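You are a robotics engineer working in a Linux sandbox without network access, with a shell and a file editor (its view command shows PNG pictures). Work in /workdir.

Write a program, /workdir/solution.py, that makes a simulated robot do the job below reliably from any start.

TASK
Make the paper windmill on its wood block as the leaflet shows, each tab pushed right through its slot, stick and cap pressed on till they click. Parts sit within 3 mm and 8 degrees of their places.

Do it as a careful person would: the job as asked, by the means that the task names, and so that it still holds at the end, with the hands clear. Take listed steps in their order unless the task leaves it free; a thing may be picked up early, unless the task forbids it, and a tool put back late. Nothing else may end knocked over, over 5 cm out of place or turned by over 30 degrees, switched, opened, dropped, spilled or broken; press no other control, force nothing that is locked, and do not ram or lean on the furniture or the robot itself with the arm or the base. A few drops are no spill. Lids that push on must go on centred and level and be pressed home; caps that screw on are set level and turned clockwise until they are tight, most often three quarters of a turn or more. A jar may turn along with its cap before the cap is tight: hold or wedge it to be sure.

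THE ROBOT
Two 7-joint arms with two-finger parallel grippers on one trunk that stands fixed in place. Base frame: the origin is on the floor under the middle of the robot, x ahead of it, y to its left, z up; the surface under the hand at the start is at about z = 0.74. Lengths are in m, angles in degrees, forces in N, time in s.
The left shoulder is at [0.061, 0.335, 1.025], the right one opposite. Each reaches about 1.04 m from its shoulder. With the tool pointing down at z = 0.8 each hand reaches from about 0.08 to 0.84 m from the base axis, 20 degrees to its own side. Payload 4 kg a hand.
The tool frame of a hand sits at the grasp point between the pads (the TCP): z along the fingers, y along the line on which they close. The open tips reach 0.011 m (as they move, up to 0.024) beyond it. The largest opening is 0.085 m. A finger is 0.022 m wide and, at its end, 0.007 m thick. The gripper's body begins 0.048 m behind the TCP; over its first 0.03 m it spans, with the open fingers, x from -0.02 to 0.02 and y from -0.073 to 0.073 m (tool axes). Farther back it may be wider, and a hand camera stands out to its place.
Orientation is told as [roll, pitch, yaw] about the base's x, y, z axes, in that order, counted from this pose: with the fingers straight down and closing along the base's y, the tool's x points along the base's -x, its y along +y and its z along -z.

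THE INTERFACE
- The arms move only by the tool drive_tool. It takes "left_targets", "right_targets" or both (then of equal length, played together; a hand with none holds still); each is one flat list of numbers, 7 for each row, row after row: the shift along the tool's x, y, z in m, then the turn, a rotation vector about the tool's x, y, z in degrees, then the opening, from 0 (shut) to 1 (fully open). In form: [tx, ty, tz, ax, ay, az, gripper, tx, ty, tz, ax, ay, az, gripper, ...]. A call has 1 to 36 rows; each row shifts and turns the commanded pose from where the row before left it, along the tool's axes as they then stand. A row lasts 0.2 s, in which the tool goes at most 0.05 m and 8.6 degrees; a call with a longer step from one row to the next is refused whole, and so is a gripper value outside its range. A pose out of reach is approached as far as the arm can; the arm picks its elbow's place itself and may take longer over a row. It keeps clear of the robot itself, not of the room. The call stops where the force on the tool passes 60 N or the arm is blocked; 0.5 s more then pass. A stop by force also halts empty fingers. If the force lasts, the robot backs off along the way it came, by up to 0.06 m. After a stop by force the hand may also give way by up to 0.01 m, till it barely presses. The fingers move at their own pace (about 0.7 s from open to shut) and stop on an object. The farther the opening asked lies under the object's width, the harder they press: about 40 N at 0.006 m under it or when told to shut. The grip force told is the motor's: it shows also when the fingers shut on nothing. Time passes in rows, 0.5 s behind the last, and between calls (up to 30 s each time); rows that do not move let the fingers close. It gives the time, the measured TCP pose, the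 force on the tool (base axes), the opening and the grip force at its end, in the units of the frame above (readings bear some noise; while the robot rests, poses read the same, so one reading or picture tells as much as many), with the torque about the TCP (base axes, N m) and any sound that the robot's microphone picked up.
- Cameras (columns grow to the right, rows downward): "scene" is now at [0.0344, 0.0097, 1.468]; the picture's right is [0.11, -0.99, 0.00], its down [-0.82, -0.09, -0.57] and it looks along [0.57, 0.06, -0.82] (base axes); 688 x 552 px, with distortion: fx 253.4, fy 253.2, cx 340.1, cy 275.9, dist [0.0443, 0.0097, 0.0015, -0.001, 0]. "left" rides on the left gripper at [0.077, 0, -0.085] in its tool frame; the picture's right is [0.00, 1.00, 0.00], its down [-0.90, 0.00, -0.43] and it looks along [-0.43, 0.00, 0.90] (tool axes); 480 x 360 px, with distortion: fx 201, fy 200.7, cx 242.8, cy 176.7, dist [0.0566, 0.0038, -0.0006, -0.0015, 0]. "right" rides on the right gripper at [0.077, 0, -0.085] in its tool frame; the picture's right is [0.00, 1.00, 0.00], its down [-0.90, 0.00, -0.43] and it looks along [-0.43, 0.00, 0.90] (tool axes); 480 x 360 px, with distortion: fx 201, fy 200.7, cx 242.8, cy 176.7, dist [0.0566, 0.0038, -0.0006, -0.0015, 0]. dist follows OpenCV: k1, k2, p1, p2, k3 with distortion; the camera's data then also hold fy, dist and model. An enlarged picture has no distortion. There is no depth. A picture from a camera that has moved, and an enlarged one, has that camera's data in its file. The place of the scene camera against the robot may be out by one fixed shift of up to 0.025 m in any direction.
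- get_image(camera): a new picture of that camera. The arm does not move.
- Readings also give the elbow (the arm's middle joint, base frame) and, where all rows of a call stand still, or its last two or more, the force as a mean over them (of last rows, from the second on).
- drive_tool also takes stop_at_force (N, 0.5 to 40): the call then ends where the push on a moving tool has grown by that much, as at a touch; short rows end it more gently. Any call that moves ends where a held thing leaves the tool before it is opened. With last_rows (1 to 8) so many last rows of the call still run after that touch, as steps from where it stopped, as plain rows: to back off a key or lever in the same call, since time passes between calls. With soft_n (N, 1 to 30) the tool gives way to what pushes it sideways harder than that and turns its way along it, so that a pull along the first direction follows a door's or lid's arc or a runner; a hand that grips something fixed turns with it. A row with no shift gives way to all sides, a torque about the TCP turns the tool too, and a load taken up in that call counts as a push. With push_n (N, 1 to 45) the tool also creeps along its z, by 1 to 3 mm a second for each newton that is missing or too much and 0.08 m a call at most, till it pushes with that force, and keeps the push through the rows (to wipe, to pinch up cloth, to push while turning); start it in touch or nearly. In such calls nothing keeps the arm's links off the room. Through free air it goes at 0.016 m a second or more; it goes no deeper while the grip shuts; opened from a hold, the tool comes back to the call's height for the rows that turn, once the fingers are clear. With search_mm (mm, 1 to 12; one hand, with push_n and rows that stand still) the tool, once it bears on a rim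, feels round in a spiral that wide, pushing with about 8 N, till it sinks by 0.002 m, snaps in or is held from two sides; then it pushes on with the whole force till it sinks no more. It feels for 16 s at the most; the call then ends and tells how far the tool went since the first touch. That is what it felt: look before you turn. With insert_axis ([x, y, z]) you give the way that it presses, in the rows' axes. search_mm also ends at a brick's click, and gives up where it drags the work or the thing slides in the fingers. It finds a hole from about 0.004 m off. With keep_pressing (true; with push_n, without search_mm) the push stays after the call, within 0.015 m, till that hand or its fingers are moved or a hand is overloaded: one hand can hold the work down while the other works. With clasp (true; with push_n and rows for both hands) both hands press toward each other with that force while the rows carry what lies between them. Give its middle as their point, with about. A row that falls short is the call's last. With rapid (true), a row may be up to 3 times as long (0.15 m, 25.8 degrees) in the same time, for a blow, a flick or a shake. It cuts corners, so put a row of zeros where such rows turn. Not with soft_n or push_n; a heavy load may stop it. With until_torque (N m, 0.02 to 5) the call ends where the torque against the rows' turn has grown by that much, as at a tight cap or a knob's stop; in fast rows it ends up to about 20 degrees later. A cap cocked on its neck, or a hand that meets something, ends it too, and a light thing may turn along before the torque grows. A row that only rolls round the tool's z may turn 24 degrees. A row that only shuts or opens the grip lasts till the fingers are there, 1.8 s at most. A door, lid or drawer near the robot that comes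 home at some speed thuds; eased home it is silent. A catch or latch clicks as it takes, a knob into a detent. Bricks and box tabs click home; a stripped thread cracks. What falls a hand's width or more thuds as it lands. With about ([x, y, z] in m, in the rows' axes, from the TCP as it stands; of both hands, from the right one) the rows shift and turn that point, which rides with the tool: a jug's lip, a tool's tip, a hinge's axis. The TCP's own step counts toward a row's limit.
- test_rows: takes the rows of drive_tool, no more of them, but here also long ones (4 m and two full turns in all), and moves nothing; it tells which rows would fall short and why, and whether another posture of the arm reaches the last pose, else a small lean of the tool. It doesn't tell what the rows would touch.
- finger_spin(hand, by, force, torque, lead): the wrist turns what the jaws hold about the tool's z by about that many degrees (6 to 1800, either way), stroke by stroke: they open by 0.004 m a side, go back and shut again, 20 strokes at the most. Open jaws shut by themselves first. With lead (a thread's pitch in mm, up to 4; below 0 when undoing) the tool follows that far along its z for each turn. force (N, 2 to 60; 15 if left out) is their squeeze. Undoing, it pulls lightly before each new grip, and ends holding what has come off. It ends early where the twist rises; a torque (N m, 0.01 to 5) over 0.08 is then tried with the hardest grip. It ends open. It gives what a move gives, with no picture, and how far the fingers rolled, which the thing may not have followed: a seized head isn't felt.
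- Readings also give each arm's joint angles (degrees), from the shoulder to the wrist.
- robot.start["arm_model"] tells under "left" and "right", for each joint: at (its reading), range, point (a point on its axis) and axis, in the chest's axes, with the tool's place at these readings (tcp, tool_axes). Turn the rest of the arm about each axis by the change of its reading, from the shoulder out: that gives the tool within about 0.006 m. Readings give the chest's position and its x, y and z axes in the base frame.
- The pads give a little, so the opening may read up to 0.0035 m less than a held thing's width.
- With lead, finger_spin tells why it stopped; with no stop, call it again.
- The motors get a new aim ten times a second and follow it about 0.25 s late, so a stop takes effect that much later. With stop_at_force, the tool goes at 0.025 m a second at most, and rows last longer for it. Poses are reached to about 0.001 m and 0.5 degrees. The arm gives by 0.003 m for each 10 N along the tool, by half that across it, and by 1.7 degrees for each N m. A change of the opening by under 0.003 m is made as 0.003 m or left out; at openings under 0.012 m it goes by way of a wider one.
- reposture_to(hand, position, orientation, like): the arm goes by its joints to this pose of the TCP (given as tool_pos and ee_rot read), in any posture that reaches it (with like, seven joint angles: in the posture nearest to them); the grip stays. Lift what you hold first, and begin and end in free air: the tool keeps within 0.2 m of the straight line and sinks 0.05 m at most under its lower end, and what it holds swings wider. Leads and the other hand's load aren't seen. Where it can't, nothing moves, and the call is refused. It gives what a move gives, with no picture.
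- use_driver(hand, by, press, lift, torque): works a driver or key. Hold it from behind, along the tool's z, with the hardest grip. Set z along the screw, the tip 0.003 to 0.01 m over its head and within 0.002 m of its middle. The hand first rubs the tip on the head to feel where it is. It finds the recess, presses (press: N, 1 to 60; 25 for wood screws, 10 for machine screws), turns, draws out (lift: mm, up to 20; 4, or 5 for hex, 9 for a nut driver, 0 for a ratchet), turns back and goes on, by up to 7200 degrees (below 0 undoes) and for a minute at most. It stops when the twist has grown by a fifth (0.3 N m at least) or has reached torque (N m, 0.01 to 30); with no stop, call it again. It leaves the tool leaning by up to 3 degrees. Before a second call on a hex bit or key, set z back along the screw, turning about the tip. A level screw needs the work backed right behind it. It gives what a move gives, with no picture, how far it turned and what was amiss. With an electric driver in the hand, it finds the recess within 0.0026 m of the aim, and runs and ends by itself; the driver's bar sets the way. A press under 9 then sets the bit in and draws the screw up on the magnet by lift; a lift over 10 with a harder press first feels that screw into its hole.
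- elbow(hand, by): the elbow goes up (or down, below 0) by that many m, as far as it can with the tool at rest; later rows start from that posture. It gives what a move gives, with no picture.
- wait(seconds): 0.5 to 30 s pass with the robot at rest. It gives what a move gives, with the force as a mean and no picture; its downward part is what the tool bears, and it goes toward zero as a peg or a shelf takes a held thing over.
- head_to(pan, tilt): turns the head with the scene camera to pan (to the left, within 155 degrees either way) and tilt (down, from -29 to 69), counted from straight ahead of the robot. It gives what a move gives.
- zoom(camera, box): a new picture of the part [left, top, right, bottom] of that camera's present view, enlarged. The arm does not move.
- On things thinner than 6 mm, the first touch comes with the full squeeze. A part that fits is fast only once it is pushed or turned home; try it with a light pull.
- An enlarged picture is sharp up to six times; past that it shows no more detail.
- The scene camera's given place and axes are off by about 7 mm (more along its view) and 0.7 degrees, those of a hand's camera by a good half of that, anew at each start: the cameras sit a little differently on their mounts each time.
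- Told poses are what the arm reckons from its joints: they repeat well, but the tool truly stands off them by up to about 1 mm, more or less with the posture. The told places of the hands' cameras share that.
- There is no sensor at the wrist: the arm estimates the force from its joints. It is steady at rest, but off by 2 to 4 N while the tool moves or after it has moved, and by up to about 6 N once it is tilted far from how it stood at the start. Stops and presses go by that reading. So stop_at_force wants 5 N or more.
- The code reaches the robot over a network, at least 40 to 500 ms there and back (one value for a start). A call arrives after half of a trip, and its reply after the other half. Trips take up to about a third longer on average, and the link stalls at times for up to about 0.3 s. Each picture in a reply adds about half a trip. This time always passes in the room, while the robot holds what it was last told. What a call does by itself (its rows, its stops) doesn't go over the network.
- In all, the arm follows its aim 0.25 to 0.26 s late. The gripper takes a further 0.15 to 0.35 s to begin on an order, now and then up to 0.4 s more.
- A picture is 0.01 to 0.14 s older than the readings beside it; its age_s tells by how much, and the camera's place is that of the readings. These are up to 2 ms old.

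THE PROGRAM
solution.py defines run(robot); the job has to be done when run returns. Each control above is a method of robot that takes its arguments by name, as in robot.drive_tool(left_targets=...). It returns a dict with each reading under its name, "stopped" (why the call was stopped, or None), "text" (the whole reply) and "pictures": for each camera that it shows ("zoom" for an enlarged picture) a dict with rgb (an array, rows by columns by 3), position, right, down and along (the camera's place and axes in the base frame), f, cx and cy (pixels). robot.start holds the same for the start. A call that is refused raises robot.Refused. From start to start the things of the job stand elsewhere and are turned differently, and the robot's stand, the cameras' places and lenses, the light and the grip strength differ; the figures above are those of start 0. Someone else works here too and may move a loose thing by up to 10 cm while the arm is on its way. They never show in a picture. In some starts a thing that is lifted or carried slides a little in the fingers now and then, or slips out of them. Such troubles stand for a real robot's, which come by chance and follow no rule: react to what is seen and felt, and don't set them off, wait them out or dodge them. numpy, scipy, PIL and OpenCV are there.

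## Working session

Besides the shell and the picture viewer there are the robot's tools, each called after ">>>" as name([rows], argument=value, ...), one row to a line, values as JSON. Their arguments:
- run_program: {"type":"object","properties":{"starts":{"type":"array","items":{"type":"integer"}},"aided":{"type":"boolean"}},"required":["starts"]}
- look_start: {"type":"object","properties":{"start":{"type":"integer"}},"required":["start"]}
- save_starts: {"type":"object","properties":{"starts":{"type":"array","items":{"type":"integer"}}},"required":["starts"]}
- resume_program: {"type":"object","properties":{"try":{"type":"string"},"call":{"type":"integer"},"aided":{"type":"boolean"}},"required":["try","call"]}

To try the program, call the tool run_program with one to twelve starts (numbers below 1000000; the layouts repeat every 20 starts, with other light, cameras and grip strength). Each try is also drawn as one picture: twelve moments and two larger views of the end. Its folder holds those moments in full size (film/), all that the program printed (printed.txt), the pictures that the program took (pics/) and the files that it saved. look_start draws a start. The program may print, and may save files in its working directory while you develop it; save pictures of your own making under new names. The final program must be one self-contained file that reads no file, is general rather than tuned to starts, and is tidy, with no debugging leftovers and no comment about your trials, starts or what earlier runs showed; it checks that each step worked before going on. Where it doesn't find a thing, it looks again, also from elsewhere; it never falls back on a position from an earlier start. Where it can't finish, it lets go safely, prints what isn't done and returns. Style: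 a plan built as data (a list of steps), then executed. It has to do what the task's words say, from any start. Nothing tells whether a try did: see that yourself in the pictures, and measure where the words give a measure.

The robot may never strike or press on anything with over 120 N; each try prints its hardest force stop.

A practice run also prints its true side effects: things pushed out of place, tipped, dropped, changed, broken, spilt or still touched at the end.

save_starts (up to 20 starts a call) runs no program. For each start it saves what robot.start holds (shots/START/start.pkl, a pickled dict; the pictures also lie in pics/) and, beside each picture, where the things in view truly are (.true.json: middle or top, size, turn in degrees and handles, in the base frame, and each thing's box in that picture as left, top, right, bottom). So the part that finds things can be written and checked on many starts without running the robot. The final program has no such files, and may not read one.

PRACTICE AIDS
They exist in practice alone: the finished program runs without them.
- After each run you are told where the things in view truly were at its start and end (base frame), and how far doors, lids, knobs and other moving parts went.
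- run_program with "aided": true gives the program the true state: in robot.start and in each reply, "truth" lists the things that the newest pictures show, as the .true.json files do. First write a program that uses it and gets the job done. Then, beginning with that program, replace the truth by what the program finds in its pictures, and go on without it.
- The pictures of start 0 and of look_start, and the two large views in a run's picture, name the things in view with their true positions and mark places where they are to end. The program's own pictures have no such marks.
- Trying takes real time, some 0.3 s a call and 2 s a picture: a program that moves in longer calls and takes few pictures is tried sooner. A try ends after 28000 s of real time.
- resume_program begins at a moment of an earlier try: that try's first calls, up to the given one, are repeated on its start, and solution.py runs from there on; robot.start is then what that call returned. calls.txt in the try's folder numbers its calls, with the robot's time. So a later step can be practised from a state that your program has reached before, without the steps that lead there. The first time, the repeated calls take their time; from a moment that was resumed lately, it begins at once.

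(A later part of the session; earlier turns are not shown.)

View /tmp/m.png

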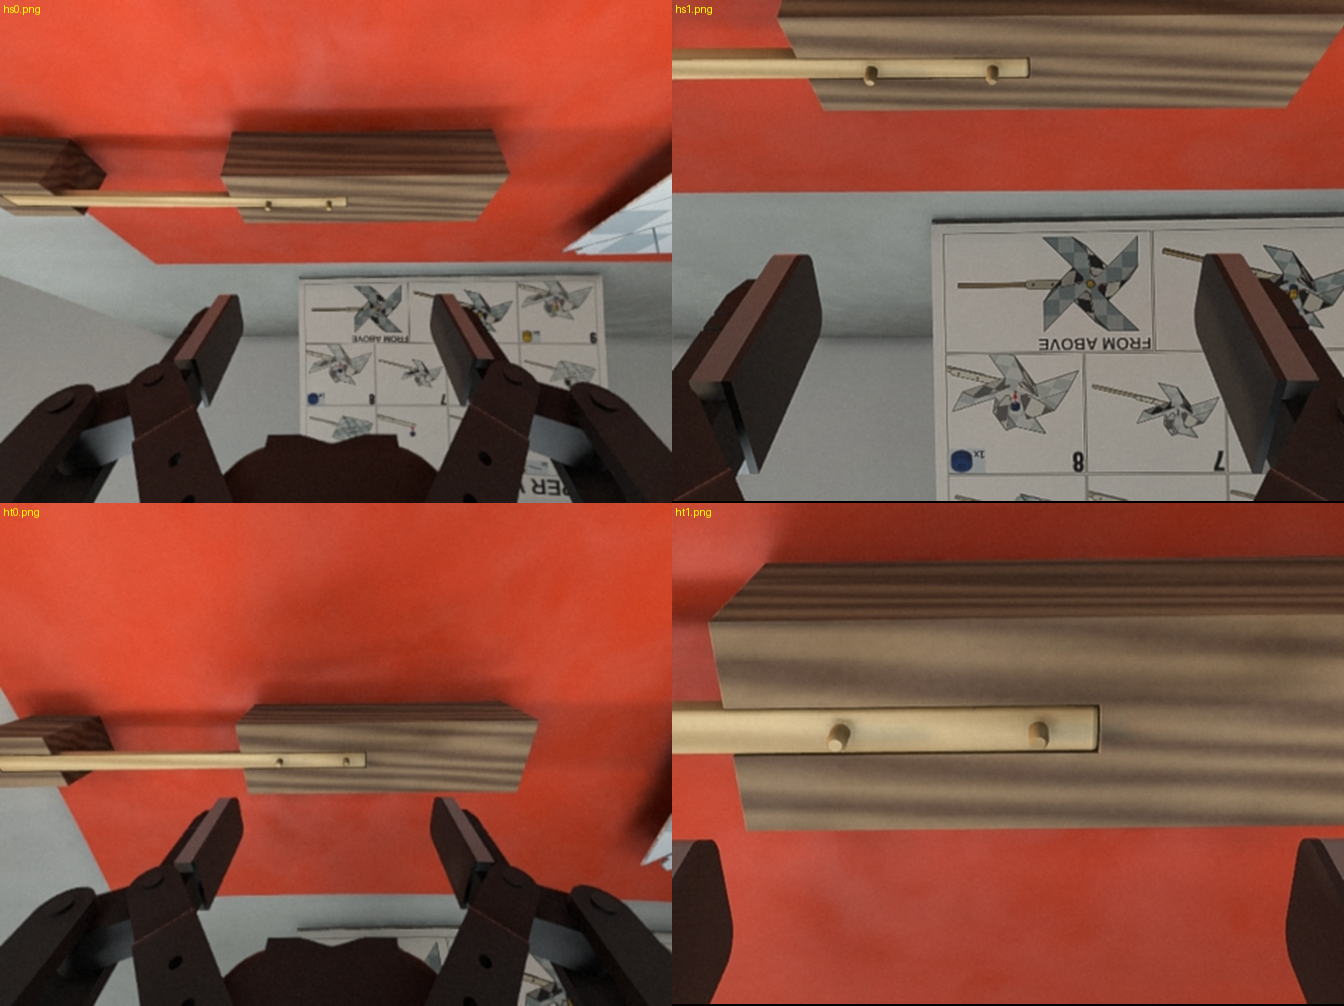

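```bash
cd /workdir; wc -l src/*.py dev/*.py; cat src/a_head.py src/b_core.py
```

```text
    15 src/a_head.py
   468 src/b_core.py
   318 src/c_vision.py
   354 src/d_job.py
    71 src/e_card.py
   247 src/f_fold.py
    61 src/z_plan.py
   101 dev/base.py
    59 dev/dbg.py
    17 dev/e1.py
    27 dev/e2.py
    32 dev/e3.py
    14 dev/e4.py
    29 dev/e5.py
    42 dev/e6.py
    35 dev/e7.py
    36 dev/e8.py
    28 dev/e9.py
     8 dev/ed.py
    34 dev/fake.py
    46 dev/kin.py
    26 dev/lib.py
    15 dev/mont.py
     8 dev/show.py
    11 dev/t1.py
    11 dev/t2.py
    35 dev/vis.py
    12 dev/x1.py
     8 dev/x2.py
  2168 total
"""Build the paper windmill on its wood block, in the order of the leaflet.

Lengths are in millimetres, angles in degrees and forces in newtons, in the robot's base frame unless said otherwise.
"""
import re
from collections import namedtuple
from functools import lru_cache
from itertools import product

import cv2
import numpy as np
from scipy import ndimage
from scipy.optimize import least_squares, minimize
from scipy.spatial.transform import Rotation


# ---------------------------------------------------------------- geometry

UP = np.array([0.0, 0.0, 1.0])
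DOWNWARD = np.diag([-1.0, 1.0, -1.0])

# A hand's pose: the point midway between the fingertips, the tool's axes as columns, and the opening.
Pose = namedtuple("Pose", "tip rot gap")
# A thing's place: a point of it and its axes as columns.
Frame = namedtuple("Frame", "origin axes")
Box = namedtuple("Box", "frame half")


class Failed(Exception):
    """A step did not work."""


def vec(*values):
    return np.array(values, float)


def unit(v):
    return v / np.linalg.norm(v)


def polar(angle):
    return vec(np.cos(np.radians(angle)), np.sin(np.radians(angle)))


def heading(azimuth):
    return np.append(polar(azimuth), 0.0)


def azimuth_of(v):
    return np.degrees(np.arctan2(v[1], v[0]))


def wrap(angle, period=360.0):
    return (angle + period / 2) % period - period / 2


def turned(rotvec):
    return Rotation.from_rotvec(rotvec, degrees=True).as_matrix()


def rotvec_of(matrix):
    return Rotation.from_matrix(matrix).as_rotvec(degrees=True)


def flat(v):
    return vec(v[0], v[1], 0.0)


def at_height(v, z):
    return vec(v[0], v[1], z)


def attitude(azimuth, lean, camera=180.0):
    """Tool axes of a hand whose wrist leans towards `azimuth`; its camera is `camera` degrees round from there."""
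    return turned(heading(azimuth + 90) * lean) @ turned(UP * (azimuth + camera + 180)) @ DOWNWARD


def swing_and_twist(rot):
    """Split tool axes into the lean from the vertical and the roll of the wrist."""
    axis = np.cross(UP, -rot[:, 2])
    size = np.linalg.norm(axis)
    swing = axis / max(size, 1e-9) * np.degrees(np.arctan2(size, -rot[2, 2]))
    return swing, azimuth_of((turned(-swing) @ rot @ DOWNWARD)[:, 0])


def between(a, b, count, laps=0):
    """`count` even steps from pose a to pose b; the wrist rolls the short way plus so many full laps."""
    (swing0, twist0), (swing1, twist1) = swing_and_twist(a.rot), swing_and_twist(b.rot)
    roll = wrap(twist1 - twist0) + 360 * laps
    return [Pose(a.tip + s * (b.tip - a.tip),
                 turned(swing0 + s * (swing1 - swing0)) @ turned(UP * (twist0 + s * roll)) @ DOWNWARD,
                 a.gap + s * (b.gap - a.gap)) for s in np.arange(1, count + 1) / count]


def subdivided(start, poses, step, turn, laps=0):
    """The poses with enough in between that none is over `step` mm and `turn` degrees from the one before."""
    fine = []
    for before, after in zip([start, *poses], poses):
        probe = [before, *between(before, after, 12, laps)]
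        need = max(max(np.linalg.norm(b.tip - a.tip) / step, np.linalg.norm(tcp_of(b) - tcp_of(a)) / 47,
                       np.linalg.norm(rotvec_of(a.rot.T @ b.rot)) / turn) for a, b in zip(probe, probe[1:]))
        fine += between(before, after, max(1, int(np.ceil(12 * need - 0.02))), laps)
    return fine


def finger_reach(gap):
    """How far the fingertips stand beyond the TCP."""
    return np.sqrt(57.15 ** 2 - (gap / 2 - 5.2) ** 2) - 32.6


def tcp_of(pose):
    return pose.tip - pose.rot[:, 2] * finger_reach(pose.gap)


def shifted(pose, by):
    return pose._replace(tip=pose.tip + by)


def opened(pose, gap):
    """The same hand with another opening."""
    return Pose(tcp_of(pose) + pose.rot[:, 2] * finger_reach(gap), pose.rot, gap)


def level_frame(origin, azimuth):
    return Frame(origin, turned(UP * azimuth))


def within(frame, u, v, z=0.0):
    return frame.origin + frame.axes @ vec(u, v, z)


def relative(frame, points):
    return (points - frame.origin) @ frame.axes


def facing(frame):
    return azimuth_of(frame.axes[:, 0])


def carried(thing, before, after):
    """Where a held thing is once the hand has gone from one pose to another."""
    turn = after.rot @ before.rot.T
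    return Frame(after.tip + turn @ (thing.origin - before.tip), turn @ thing.axes)


def carrying(pose, thing, goal):
    """The pose that brings a thing, held in the given pose, to `goal`."""
    turn = goal.axes @ thing.axes.T
    return Pose(goal.origin + turn @ (pose.tip - thing.origin), turn @ pose.rot, pose.gap)


def outline(pose):
    """Points on the surface of the fingers, the gripper's body and its camera."""
    finger = [(0, 0), (7, 0), (0, 6), (13, 7), (0, 13), (13, 14), (0, 21), (13, 22), (0, 30), (16, 32), (30, 44), (42, 62)]
    points = [(x, side * (pose.gap / 2 + out), -back) for side in (-1, 1) for x in (-11, -4, 4, 11) for out, back in finger]
    points += product((-20, 20), np.linspace(-73, 73, 9), (-72, -88, -102))
    points += [(*42 * polar(angle), -back) for angle in range(0, 360, 30) for back in range(102, 320, 24)]
    points += product((-55, 65, 82, 100), (-22, 0, 22), (-104, -125, -145))
    return pose.tip + np.array(points) @ pose.rot.T


def clearance(pose, boxes):
    """The least distance from the hand to any of the boxes; below 0 where they overlap."""
    points, least = outline(pose), np.inf
    for box in boxes:
        beyond = np.abs(relative(box.frame, points)) - box.half
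        least = min(least, (np.linalg.norm(np.maximum(beyond, 0), axis=1) + np.minimum(beyond.max(1), 0)).min())
    return least


# ---------------------------------------------------------------- the robot

class View:
    """A picture with the place of its camera; `mount` corrects that place by a shift and a turn in tool axes."""

    def __init__(self, picture, tool=np.eye(3), mount=np.zeros(6)):
        self.picture, self.tool, self.mount = picture, tool, mount
        self.rgb = picture["rgb"]
        self.origin = 1000 * np.asarray(picture["position"]) + tool @ mount[:3]
        self.axes = turned(tool @ mount[3:]) @ np.column_stack([picture[k] for k in ("right", "down", "along")])
        self.matrix = np.array([[picture["f"], 0, picture["cx"]],
                                [0, picture.get("fy", picture["f"]), picture["cy"]], [0, 0, 1.0]])
        self.lens = np.asarray(picture.get("dist", np.zeros(5)), float)

    def remounted(self, mount):
        return View(self.picture, self.tool, mount)

    def project(self, points):
        local = (np.asarray(points) - self.origin) @ self.axes
        x, y = (local[..., i] / np.maximum(local[..., 2], 1e-3) for i in (0, 1))
        k1, k2, p1, p2, k3 = self.lens
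        r2 = x * x + y * y
        radial = 1 + r2 * (k1 + r2 * (k2 + r2 * k3))
        bent = np.stack([x * radial + 2 * p1 * x * y + p2 * (r2 + 2 * x * x),
                         y * radial + 2 * p2 * x * y + p1 * (r2 + 2 * y * y)], -1)
        return bent * np.diag(self.matrix)[:2] + self.matrix[:2, 2]

    def ray(self, pixel):
        x, y = cv2.undistortPoints(np.array([[pixel]], float), self.matrix, self.lens)[0, 0]
        return unit(self.axes @ vec(x, y, 1))

    def towards(self, point, z):
        """Where the line of sight through `point` meets the level z."""
        sight = point - self.origin
        return self.origin + sight * (z - self.origin[2]) / sight[2]

    def plan(self, centre, half, grain, axes=np.eye(3)):
        return Plan(self, centre, half, grain, axes)


class Plan:
    """A picture redrawn to scale on a plane: columns run along axes[:, 0], rows along axes[:, 1]."""

    def __init__(self, view, centre, half, grain, axes):
        self.centre, self.grain, self.axes = centre, grain, axes
        self.middle = np.round(np.broadcast_to(half, 2) / grain).astype(int)
        self.x, self.y = np.meshgrid(*(np.arange(-n, n + 1) * grain for n in self.middle))
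        pixels = view.project(centre + self.x[..., None] * axes[:, 0] + self.y[..., None] * axes[:, 1])
        pixels = np.clip(pixels, -10, 1e4).astype(np.float32)
        self.rgb = cv2.remap(view.rgb.astype(np.float32), pixels, None, cv2.INTER_LINEAR, borderMode=cv2.BORDER_REPLICATE)
        self.seen = ((pixels >= 0) & (pixels <= np.array(view.rgb.shape[1::-1]) - 1)).all(-1)

    def point(self, column, row):
        return self.centre + self.axes[:, :2] @ ((vec(column, row) - self.middle) * self.grain)


class Link:
    """The robot's controls, with its latest readings and the clicks it has heard."""

    def __init__(self, robot):
        self.robot, self.readings, self.clicks = robot, dict(robot.start), 0

    def call(self, control, **arguments):
        try:
            reply = getattr(self.robot, control)(**arguments)
        except self.robot.Refused as refusal:
            raise Failed(f"{control} was refused: {refusal}") from None
        self.readings.update(reply)
        heard = " ".join(line for line in reply["text"].splitlines() if line.startswith("heard"))
        self.clicks += heard.count("click") + heard.count("snap")
        return reply


class Joints:
    """Kinematics of one arm, to foresee how well it follows a path."""

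    def __init__(self, start, side):
        model, chest = start["arm_model"][side], np.array(start["chest position"])
        self.home, self.limits = np.array(model["at"]), np.array(model["range"])
        self.points, self.axes = 1000 * (np.array(model["point"]) + chest), np.array(model["axis"])
        self.tcp, self.rot = 1000 * (np.array(model["tcp"]) + chest), np.array(model["tool_axes"]).T
        self.left_bound = np.inf

    def forward(self, angles):
        rot, shift, points, axes = np.eye(3), np.zeros(3), [], []
        for point, axis, turn in zip(self.points, self.axes, turned(self.axes * (angles - self.home)[:, None])):
            points.append(rot @ point + shift)
            axes.append(rot @ axis)
            shift, rot = shift + rot @ (point - turn @ point), rot @ turn
        return rot @ self.tcp + shift, rot @ self.rot, np.array(points), np.array(axes)

    def room(self, angles):
        """How far, in degrees, a posture is from the joints' limits, a stretched elbow and the bound on the left."""
        to_limits = np.minimum(angles - self.limits[:, 0], self.limits[:, 1] - angles) - vec(10, 0, 10, 0, 15, 0, 10)
        return min(to_limits.min(), angles[3] - 15, (self.left_bound - self.forward(angles)[2][3:, 1].max()) / 3)

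    def follow(self, angles, poses, elbow_up=False):
        """The joint angles at each of the poses, as they come with least motion; cut short at a pose out of reach."""
        track = []
        for pose in poses:
            goal = tcp_of(pose)
            for attempt in range(10):
                tcp, rot, points, axes = self.forward(angles)
                error = np.r_[(goal - tcp) / 300, np.radians(rotvec_of(pose.rot @ rot.T))]
                if attempt and np.linalg.norm(error) < 0.004:
                    break
                jacobian = np.r_[np.cross(axes, tcp - points).T / 300, axes.T]
                inverse = jacobian.T @ np.linalg.inv(jacobian @ jacobian.T + 1e-3 * np.eye(6))
                lift = np.r_[np.cross(axes[:3], points[3] - points[:3])[:, 2], 0, 0, 0, 0] / 1500 * (elbow_up and attempt == 0)
                angles = angles + np.clip(np.degrees(inverse @ (error - jacobian @ lift) + lift), -20, 20)
            else:
                break
            track.append(angles)
        return track

    def rooms_along(self, angles, poses, elbow_up=False):
        """The room at each of the poses; the way out of a tight start is not counted."""
        rooms = np.array([self.room(q) for q in self.follow(angles, poses, elbow_up)] + [-180.0] * len(poses))[:len(poses)]
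        leaving = np.logical_and.accumulate(rooms[:-1] > self.room(angles) - 2)
        return np.r_[np.where(leaving, np.maximum(rooms[:-1], 20), rooms[:-1]), rooms[-1]]

    def posture(self, goal):
        """The plain elbow-up posture for a pose, or None where it is out of reach."""
        wrist = tcp_of(goal) - 310 * goal.rot[:, 2] - self.points[1]
        angles = vec(azimuth_of(wrist) * self.axes[0, 2], 25, 0, 85, 0, 70, 0)
        tcp, rot = self.forward(angles)[:2]
        poses = between(Pose(tcp, rot, 85.0), goal, 10)
        track = self.follow(angles, poses, elbow_up=True)
        if len(track) < len(poses):
            return None
        plain = wrap(track[-1])
        flipped = wrap(plain * vec(1, 1, 1, 1, 1, -1, 1) + vec(0, 0, 0, 0, 180, 0, 180))
        return plain if self.room(plain) > min(10, self.room(flipped)) else flipped

    def ease(self, *poses):
        """The least room that the plain postures for these poses have."""
        postures = [self.posture(pose) for pose in poses]
        return min(-180.0 if q is None else self.room(q) for q in postures)


class Hand:
    """One arm with its gripper and camera."""

    def __init__(self, link, side):
        self.link, self.side = link, side
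        self.mount = np.zeros(6)
        self.gap, self.taken_at = 85.0, None
        self.joints = Joints(link.robot.start, side)

    def reading(self, name):
        return np.array(self.link.readings[f"{self.side}_{name}"], float)

    @property
    def tcp(self):
        return 1000 * self.reading("tool_pos")

    @property
    def rot(self):
        return Rotation.from_euler("xyz", self.reading("ee_rot"), degrees=True).as_matrix() @ DOWNWARD

    @property
    def angles(self):
        return self.reading("joint angles")

    @property
    def width(self):
        return 1000 * float(self.reading("grip_width"))

    @property
    def pose(self):
        return Pose(self.tcp + self.rot[:, 2] * finger_reach(self.gap), self.rot, self.gap)

    def move(self, *poses, step=45.0, turn=8.0, **options):
        """Drive through the poses in straight lines; returns why the move was stopped, or None."""
        ahead = subdivided(self.pose, poses, step, turn)
        while ahead:
            rows, tcp, rot = [], self.tcp, self.rot
            for pose in ahead[:36]:
                rows += [*(rot.T @ (tcp_of(pose) - tcp) / 1000), *rotvec_of(rot.T @ pose.rot), pose.gap / 85]
                tcp, rot, self.gap = tcp_of(pose), pose.rot, pose.gap
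            stopped = self.link.call("drive_tool", **{f"{self.side}_targets": [float(x) for x in rows]}, **options)["stopped"]
            # Fingers that were only touching something come off it with a stop that means nothing.
            brushed = stopped and self.taken_at is None and re.search(r"row (\d+).*held thing left", stopped)
            if stopped and not brushed:
                return stopped
            ahead = ahead[int(brushed[1]) if brushed else 36:]
            ahead[:1] = subdivided(self.pose, ahead[:1], 47, 8.4)
        return None

    def go(self, *poses, **options):
        """Drive through the poses, which lie in free air."""
        stopped = self.move(*poses, **options)
        if stopped:
            raise Failed(f"the {self.side} hand was stopped on its way: {stopped}")

    def settle(self, goal):
        """Go to a pose nearby and come to rest there."""
        self.go(goal, goal)
        if not self.is_at(goal, 1.3):
            self.go(goal, goal)

    def feel(self, goal, force=12.0, step=1.0):
        """Creep towards `goal`; tells whether the hand touched something."""
        return self.move(goal, step=step, stop_at_force=force) is not None

    def bear_down(self, goal, step=1.0):
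        """Go slowly to `goal`, which the arm's give makes a gentle push; returns how far the hand stays above it."""
        self.go(goal, goal, step=step)
        return self.pose.tip[2] - goal.tip[2]

    def keep_pressing(self, force):
        """Press straight down, and go on pressing until this hand is moved."""
        self.link.call("drive_tool", **{f"{self.side}_targets": ([0.0] * 6 + [self.gap / 85]) * 8},
                       push_n=force, insert_axis=(-self.rot[2]).tolist(), keep_pressing=True)

    def grip(self, gap):
        self.link.call("drive_tool", **{f"{self.side}_targets": [0.0] * 6 + [gap / 85]})
        self.gap = gap

    def take(self, gap, width, what):
        """Shut the fingers on a thing of that width, and remember where it came from."""
        self.grip(gap)
        self.taken_at = self.pose
        if not self.holds(width):
            raise Failed(f"the fingers missed {what}")

    def holds(self, width):
        return abs(self.width - width) < 3.5

    def release(self, gap):
        self.grip(gap)
        self.taken_at = None

    def rise(self, by, step=12.0):
        self.go(shifted(self.pose, UP * by), step=step)

    def ways(self, start, goal):
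        """Ways from pose to pose, the wrist rolling either way: direct, and with an empty hand also by way of the upright."""
        for laps in (0, 1, -1):
            yield subdivided(start, [goal], 45, 8, laps), 0
            half = between(start, goal, 2, laps)[0]
            out = flat(half.tip - self.joints.points[1])
            upright = Pose(half.tip + unit(out) * (np.clip(np.linalg.norm(out), 400, 600) - np.linalg.norm(out)),
                           turned(-swing_and_twist(half.rot)[0]) @ half.rot, half.gap)
            roll = wrap(swing_and_twist(goal.rot)[1] - swing_and_twist(start.rot)[1]) + 360 * laps
            if abs(roll) < 350 and self.taken_at is None:
                yield subdivided(start, [upright, goal], 45, 8), 8

    def travel(self, goal, height=-np.inf):
        """Go up to `height`, across and down to `goal`, raising the elbow where the arm runs out of room."""
        if self.is_at(goal, 1.5) and self.gap == goal.gap:
            return
        up, over = (pose._replace(tip=at_height(pose.tip, max(height, pose.tip[2]))) for pose in (self.pose, goal))
        rise = subdivided(self.pose, [up], 45, 8) if height > self.pose.tip[2] + 2 else []
        sink = subdivided(over, [goal], 45, 8)
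        enough = np.clip(self.joints.ease(goal) - 5, -2, 8)
        ahead = max(((min(self.joints.rooms_along(self.angles, rise + way + sink, True).min(), 20) - len(way) / 4 - cost, rise + way + sink)
                     for way, cost in self.ways(up, over)), key=lambda rating: rating[0])[1]
        raised = False
        while ahead:
            easy = np.logical_and.accumulate(self.joints.rooms_along(self.angles, ahead) > enough).sum()
            count = len(ahead) if easy == len(ahead) <= 24 else min(easy - 3, 16)
            if count > 0:
                self.go(*ahead[:count], step=47, turn=8.4)
                ahead, raised = ahead[count:], False
            elif raised:
                break
            else:
                self.link.call("elbow", hand=self.side, by=0.2)
                raised = True
        if not self.is_at(goal):
            self.rearrange(goal, height)

    def is_at(self, pose, within_mm=4.0):
        turn = np.linalg.norm(rotvec_of(self.rot @ pose.rot.T))
        return np.linalg.norm(self.pose.tip - pose.tip) < within_mm and turn < within_mm / 2

    def rearrange(self, goal, height):
        """Go to `goal` by the joints, which gets the arm out of an awkward posture."""
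        up, over = (pose._replace(tip=at_height(pose.tip, max(height + 50, pose.tip[2])), gap=self.gap) for pose in (self.pose, goal))
        like = self.joints.posture(over)
        if like is None:
            raise Failed(f"a pose is out of the {self.side} hand's reach")
        self.move(up)
        self.link.call("reposture_to", hand=self.side, position=(tcp_of(over) / 1000).tolist(), like=like.tolist(),
                       orientation=Rotation.from_matrix(over.rot @ DOWNWARD).as_euler("xyz", degrees=True).tolist())
        self.move(goal, goal)
        if not self.is_at(goal):
            raise Failed(f"the {self.side} hand did not get to where it was sent")

    def snap(self):
        return View(self.link.call("get_image", camera=self.side)["pictures"][self.side], self.rot, self.mount)

    def look(self, centre, radius):
        """An enlarged picture of the ball of that radius round `centre`."""
        eye, axes = self.eye(self.pose)
        lens = self.link.robot.start["pictures"][self.side]
        local = (centre - eye) @ axes
        middle = local[:2] / local[2] * lens["f"] + vec(lens["cx"], lens["cy"])
        half = np.clip(lens["f"] * radius * np.linalg.norm(local) / local[2] ** 2, 30, 180) * vec(4 / 3, 1)
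        middle = np.clip(middle, half, vec(480, 360) - half)
        box = np.round(np.r_[middle - half, middle + half]).astype(int).tolist()
        return View(self.link.call("zoom", camera=self.side, box=box)["pictures"]["zoom"], self.rot, self.mount)

    def eye(self, pose):
        """The place and axes of the camera with the hand in that pose."""
        axes = np.column_stack([(0, 1, 0), (-0.903, 0, -0.43), (-0.43, 0, 0.903)])
        return tcp_of(pose) + pose.rot @ (vec(77, 0, -85) + self.mount[:3]), pose.rot @ axes

    def viewpoint(self, eye, rot, gap=85.0):
        """The pose with these tool axes that puts the camera at `eye`."""
        pose = Pose(np.zeros(3), rot, gap)
        return shifted(pose, eye - self.eye(pose)[0])
```

```bash
cd /workdir; cat src/c_vision.py
```

```text
# ---------------------------------------------------------------- the kit

# The card, in its own axes: u runs from the middle along the cut of a vane, v is a quarter turn on.
SLOT_AT, SLOT_HALF = (20.0, 10.7), (4.6, 8.1)
CHECKER_CORNERS = [(23.5, 23.5), (23.45, 70.3), (70.4, 23.5)]
VANE_HINGE, VANE_LENGTH, CARD_THICK, CARD_CORNER, CHECKER = 43.8, 35.9, 1.0, 139.5, 46.9
# Regions of it, by their least and greatest (u, v), and the angle of a vane whose tab is right through.
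STRIP, TIP, SHUT_ANGLE = ((5, -41), (125, -3)), ((82, 3), (122, 58)), 80.0

# The stick, along its length from the middle, and the handle, along its length from the end with the pegs.
STICK_HALF, STICK_THICK, STICK_HOLES, STICK_PIN, PIN_LENGTH = (74.6, 9.0), 2.3, (18.0, 58.0), -62.0, 34.7
HANDLE_PEGS, PEG_HEIGHT = (11.7, 51.7), 5.0

# The board's fixtures, from the middle of the card on its pad: name, middle and half sizes.
BOARD_TOP, TABLE_TOP, BLOCK_TOP = -25.0, -36.0, 15.0
FIXTURES = [((0, -120, -30.5), (170, 420, 5.5), 0), ((0, 0, -13), (52, 52, 12), 45), ((0, -300, -5), (24, 85, 20), 0),
            ((-54, 165, -19), (4, 20, 6), 0), ((49.5, 165, -19), (4, 20, 6), 0),
            ((0, 240, -21), (2, 2, 5), 0), ((-70, 240, -21), (2, 2, 5), 0)]

# `bare` is how much of a part's foot the fingers leave free.
Kind = namedtuple("Kind", "name width height bare")
BEAD, CAP = Kind("bead", 18.0, 12.0, 2.0), Kind("cap", 16.0, 18.0, 4.0)
# How high above the stick the second bead and the cap come to rest.
BEAD_REST, CAP_REST = BEAD.height + CARD_THICK, 2 * BEAD.height + CARD_THICK

# A bead or the cap as seen: its middle, and whether it is "upright", "upside down" or "lying" along an azimuth.
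Part = namedtuple("Part", "kind middle stance azimuth")


def quarter_turned(frame, quarters):
    return Frame(frame.origin, frame.axes @ turned(UP * 90 * quarters))


def ridge_of(vane_angle):
    """Where the hinge between a vane and its tip is, as (u, z)."""
    return vec(VANE_HINGE, 0) + VANE_LENGTH * polar(vane_angle)


def tip_plane(vane, vane_angle):
    """The frame of a tip whose tab is in the slot; its points keep the (u, v) that they have on the flat card."""
    slope = 229.3 + 0.48 * (vane_angle - SHUT_ANGLE)
    u, z = ridge_of(vane_angle) - (VANE_HINGE + VANE_LENGTH) * polar(slope)
    return Frame(within(vane, u, 0, z), vane.axes @ turned(vec(0, -slope, 0)))


def turned_nearest(card, azimuth):
    """The same card, counted from the vane that points most nearly that way."""
    return quarter_turned(card, round(wrap(azimuth - facing(card)) / 90))


# ---------------------------------------------------------------- finding things in pictures

def grid(half, grain):
    n = np.round(np.broadcast_to(half, 2) / grain).astype(int)
    return np.meshgrid(np.arange(-n[0], n[0] + 1) * grain, np.arange(-n[1], n[1] + 1) * grain)


def soft(depth, grain):
    """A shape from how deep each point lies inside it, with edges one grain wide."""
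    return np.clip(0.5 + depth / grain, 0, 1)


def peak(before, top, after):
    return (before - after) / (2 * (before - 2 * top + after) - 1e-9)


def match(view, frame, shape, half, channel, slack, grain, either_sign=False):
    """Slide a shape over the frame's plane by up to `slack`; returns its best place and the correlation there."""
    plan = view.plan(frame.origin, np.add(half, slack), grain, frame.axes)
    pattern = soft(shape(*grid(half, grain)), grain).astype(np.float32)
    if not plan.seen.any():
        return frame.origin, 0.0
    image = np.where(plan.seen, channel(plan.rgb), np.median(channel(plan.rgb)[plan.seen]))
    image = image + 1e-3 * (np.indices(image.shape).sum(0) % 2)
    scores = cv2.matchTemplate(image.astype(np.float32), pattern, cv2.TM_CCOEFF_NORMED)
    scores = np.abs(scores) if either_sign else scores
    row, column = np.unravel_index(scores.argmax(), scores.shape)
    if not (0 < row < scores.shape[0] - 1 and 0 < column < scores.shape[1] - 1):
        return frame.origin, 0.0
    place = plan.point(column + peak(*scores[row, column - 1:column + 2]) + pattern.shape[1] // 2,
                       row + peak(*scores[row - 1:row + 2, column]) + pattern.shape[0] // 2)
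    return place, scores[row, column]


def search(view, near, azimuths, shape, half, channel, slack, grain):
    """The best level frame for a shape among these azimuths, and the correlation there."""
    found = [match(view, level_frame(near, a), shape, half, channel, slack, grain) for a in azimuths]
    scores = [score for _, score in found]
    best = int(np.argmax(scores))
    fine = peak(*scores[best - 1:best + 2]) * (azimuths[1] - azimuths[0]) if 0 < best < len(scores) - 1 else 0
    return level_frame(found[best][0], azimuths[best] + fine), scores[best]


def ink(rgb):
    """1 where the picture is much less blue than the card, 0 on the card."""
    return np.clip((0.75 - rgb[..., 2] / max(np.percentile(rgb[..., 2], 80), 1)) / 0.35, 0, 1)


def red_ink(rgb):
    return np.clip((rgb[..., 0] - rgb[..., 2]) / (rgb[..., 0] + rgb[..., 2] + 10) / 0.3, 0, 1)


def brightness(rgb):
    return rgb[..., 0] / 255


def pale(rgb):
    """1 on pale wood, 0 on the board and on dark wood."""
    return np.clip((rgb[..., 1] / max(np.percentile(rgb[..., 1], 90), 1) - 0.5) / 0.3, 0, 1)


def greenness(rgb):
    return rgb[..., 1] / 255


def colour_of(kind, rgb):
    """Above 0 where the picture has the colour of a bead or of the cap."""
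    r, g, b = np.moveaxis(rgb, -1, 0)
    if kind is BEAD:
        return np.minimum((b - g) / (b + g + 15) - 0.12, (b - r) / (b + r + 15) - 0.1)
    return np.minimum((g - b) / (g + b + 15) - 0.42, g / (r + 15) - 0.5)


def slot_shape(u, v):
    return np.minimum(SLOT_HALF[0] - np.abs(u), SLOT_HALF[1] - np.abs(v))


def corner_shape(u, v):
    return np.abs(u) - np.abs(v)


def hub_shape(x, y):
    return np.max([slot_shape(u - SLOT_AT[0], v - SLOT_AT[1]) for u, v in ((x, y), (y, -x), (-x, -y), (-y, x))], 0)


def stick_shape(x, y):
    return STICK_HALF[1] - np.hypot(np.maximum(np.abs(x) - STICK_HALF[0] + STICK_HALF[1], 0), y)


def hole_shape(x, y):
    return np.hypot(x, y) - 2.2


def find_hub(view, near, slack):
    """The card's frame from its four slots, sought on the level of `near`; its turn is known up to quarter turns."""
    card, score = max((search(view, near, np.arange(0, 90, 4.5), hub_shape, 28, channel, slack, 0.8) for channel in (ink, red_ink)),
                      key=lambda found: found[1])
    return card if score > 0.5 else None


def card_marks(view, card, slack):
    """The slots and checker corners that are in view: their places on the card and in the picture."""
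    marks = []
    for quarter, spot in product(range(4), [SLOT_AT, *CHECKER_CORNERS]):
        axes = quarter_turned(card, quarter).axes
        frame = Frame(within(Frame(card.origin, axes), *spot), axes)
        if not view.plan(frame.origin, 8, 8, axes).seen.all():
            continue
        point, score = (match(view, frame, slot_shape, np.add(SLOT_HALF, 2.5), ink, slack, 0.25) if spot == SLOT_AT else
                        match(view, frame, corner_shape, 5.5, brightness, slack, 0.25, either_sign=True))
        if score > 0.75:
            marks.append((turned(UP * 90 * quarter) @ vec(*spot, 0), view.project(point)))
    return marks


def fit_card(views, guesses, calibrate=False, level=True):
    """The card's frame from pictures of it, and with `calibrate` also how the camera sits on its hand."""
    card, mount = guesses[0], views[0].mount

    def unpack(x):
        return Frame(card.origin + x[:3], turned(x[3:6] * vec(not level, not level, 1)) @ card.axes), mount + x[6:] * calibrate

    def misfit(x):
        frame, seat = unpack(x)
        errors = []
        for view, seen in zip(views, marks):
            points = frame.origin + np.array([spot for spot, _ in seen]) @ frame.axes.T
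            scale = np.linalg.norm(frame.origin - view.origin) / view.matrix[0, 0]
            errors += list((view.remounted(seat).project(points) - np.array([pixel for _, pixel in seen])).ravel() * scale)
        return np.r_[errors, x * 1e-3]

    for slack in (4.5, 2.0):
        marks = [card_marks(view, guess, slack) for view, guess in zip(views, guesses)]
        if min(map(len, marks)) < 4:
            raise Failed("too little of the card is in view")
        fit = least_squares(misfit, np.zeros(12), loss="soft_l1", f_scale=0.3)
        card, mount = unpack(fit.x)
        views, guesses = [view.remounted(mount) for view in views], [card] * len(views)
    if np.median(np.abs(fit.fun[:-12])) > 0.6:
        raise Failed("the pictures of the card do not agree")
    return card, mount


@lru_cache(maxsize=None)
def checker_pairs(region, reach):
    """Pairs of points on the card that mirror each other in an edge of its pattern; the first ones are all of one shade."""
    pairs = []
    for line, along, off, side in product(range(-1, 4), np.arange(-70, 140, 3.0), np.linspace(reach / 5, reach, 4), (1, -1)):
        shade = np.sin(np.pi * along / CHECKER) * (-1) ** line
        across = line * CHECKER + np.sign(shade) * vec(off, -off) * np.sqrt(2)
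        pair = np.column_stack([across + along, side * (across - along)]) / 2
        if abs(shade) > 0.15 and (region[0] < pair).all() and (pair < region[1]).all() and np.abs(pair).sum(1).max() < CARD_CORNER - 3:
            pairs.append(pair)
    return np.array(pairs)


def chequered(view, frame, region, reach):
    """How well a region of the card shows its pattern if it lies in that frame: 1, or -1 with the shades swapped."""
    pixels = view.project(frame.origin + checker_pairs(region, reach) @ frame.axes[:, :2].T)
    one, other = ndimage.map_coordinates(view.rgb[..., 0], pixels.T[::-1], float, order=1, cval=np.nan)
    return np.nan_to_num(np.tanh((one - other) / (one + other + 10) / 0.04)).mean()


def strips_seen(view, card, reach):
    """The same for the four strips that never fold; a quarter turn swaps their shades."""
    return np.mean([chequered(view, quarter_turned(card, quarter), STRIP, reach) * (-1) ** quarter for quarter in range(4)])


def find_wheel(view, guess, shade):
    """The frame of the card on the pin, flat or folded, within a quarter turn of `guess`."""
    def frame(x):
        return level_frame(guess.origin + vec(x[0], x[1], 0), facing(guess) + x[2])

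    def misfit(x, reach):
        return -shade * strips_seen(view, frame(x), reach)

    best = min((vec(0, 0, turn) for turn in range(-90, 90, 2)), key=lambda x: misfit(x, 5))
    for reach in (5, 2):
        simplex = best + np.r_[np.zeros((1, 3)), np.eye(3)] * reach / 3
        best = minimize(misfit, best, (reach,), "Nelder-Mead", options={"initial_simplex": simplex, "xatol": 0.05, "fatol": 0.01}).x
    note("wheel", best, -misfit(best, 2))
    return frame(best) if misfit(best, 2) < -0.35 else None


def fold_angle(view, vane):
    """The angle of a vane whose tab is in its slot, from where its tip is seen; 0 if the tip is not seen there."""
    angles = np.arange(66.0, 89.0)
    scores = np.array([abs(chequered(view, tip_plane(vane, angle), TIP, 2.5)) for angle in angles])
    return angles[scores > scores.max() - 0.04].mean() if scores.max() > 0.75 else 0.0


def find_holes(view, stick, slack):
    """The stick's frame, on its top face, from its two holes; their spacing tells how far away it is."""
    found = [match(view, Frame(within(stick, x, 0), stick.axes), hole_shape, 4.5, greenness, slack, 0.1) for x in STICK_HOLES]
    (near, far), scores = zip(*found)
    scale = (STICK_HOLES[1] - STICK_HOLES[0]) / np.linalg.norm(far - near)
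    if min(scores) < 0.7 or abs(scale - 1) > 0.15:
        return None
    near, far = (view.origin + (hole - view.origin) * scale for hole in (near, far))
    return level_frame(near - unit(far - near) * STICK_HOLES[0], azimuth_of(far - near))


def find_stick(view, near, slack):
    """The stick's frame wherever it lies within `slack` of `near`; x runs from the pin to the holes."""
    stick, score = search(view, near, np.arange(0, 180, 3.0), stick_shape, np.add(STICK_HALF, 6), pale, slack, 1.2)
    if score < 0.55:
        return None
    return find_holes(view, stick, 7) or find_holes(view, quarter_turned(stick, 2), 7)


def edge(view, frame, u, v, towards, reach, lanes):
    """Near (u, v), where the picture brightens most on a way that runs at the angle `towards` in the frame."""
    plan = view.plan(within(frame, u, v), (reach, lanes[1]), 0.1, frame.axes @ turned(UP * towards))
    profile = greenness(plan.rgb)[np.abs(plan.y[:, 0]) >= lanes[0]].mean(0)
    return plan.point(np.argmax(ndimage.gaussian_filter1d(profile, 4, order=1, mode="nearest")), plan.middle[1])


def find_handle(view, guess):
    """The frame of the handle's top at its end with the pegs; x runs along the handle."""
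    def shape(x, y):
        return np.minimum(x + 12, 5 - np.abs(y))

    frame, score = search(view, within(guess, 12, 0), facing(guess) + np.arange(-15, 16, 3.0), shape, (24, 10), greenness, 30, 0.8)
    frame = Frame(edge(view, frame, -12, 0, 0, 20, (2.6, 4.2)), frame.axes)
    near, far = ((edge(view, frame, u, -5, 90, 2.5, (0, 4)) + edge(view, frame, u, 5, -90, 2.5, (0, 4))) / 2 for u in (5, 60))
    frame = level_frame(near, azimuth_of(far - near))
    return Frame(edge(view, frame, -5, 0, 0, 3, (2.6, 4.2)), frame.axes) if score > 0.7 else None


def find_pin(view, stick):
    """The foot of the pin, from the round end of the stick beside it."""
    def shape(x, y):
        return stick_shape(x + STICK_PIN, y)

    pin, score = match(view, Frame(within(stick, STICK_PIN, 0), stick.axes), shape, (16, 13), greenness, 5, 0.15)
    return pin if score > 0.7 else None


def blobs(view, kind, near, half, grain):
    """Patches with the colour and about the size of a bead or the cap, as (middle, mask, plan), nearest first."""
    plan = view.plan(near, half, grain)
    mask = ndimage.binary_opening((colour_of(kind, plan.rgb) > 0) & plan.seen, iterations=max(1, int(0.8 / grain)))
    labels, count = ndimage.label(mask)
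    found = []
    for label in range(1, count + 1):
        points = np.argwhere(labels == label)[:, ::-1]
        if 60 < len(points) * grain ** 2 < 1200:
            hull = cv2.fillConvexPoly(np.zeros(mask.shape, np.uint8), cv2.convexHull(points), 1) > 0
            found.append((plan.point(*ndimage.center_of_mass(hull)[::-1]), hull, plan))
    return sorted(found, key=lambda blob: np.linalg.norm(blob[0] - near))


def describe(view, kind, middle):
    """How a bead or the cap stands, from a picture taken straight above it."""
    found = blobs(view, kind, middle, 20, 0.15)
    if not found:
        return None
    _, hull, plan = found[0]
    points = np.argwhere(hull)[:, ::-1].astype(np.float32)
    if hull.sum() > 0.87 * np.pi * cv2.minEnclosingCircle(points)[1] ** 2:
        row, column = ndimage.center_of_mass(hull)
        radius = np.hypot(plan.x - plan.x[0, int(column)], plan.y - plan.y[int(row), 0])
        holed = np.median(plan.rgb[radius < 1.2].sum(-1)) < 0.6 * np.median(plan.rgb[abs(radius - 5) < 1].sum(-1))
        return Part(kind, middle, "upside down" if kind is CAP and holed else "upright", 0.0)
    _, (length, breadth), azimuth = cv2.minAreaRect(points)
    return Part(kind, middle, "lying", azimuth if (length > breadth) == (kind.height > kind.width) else azimuth + 90)
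```

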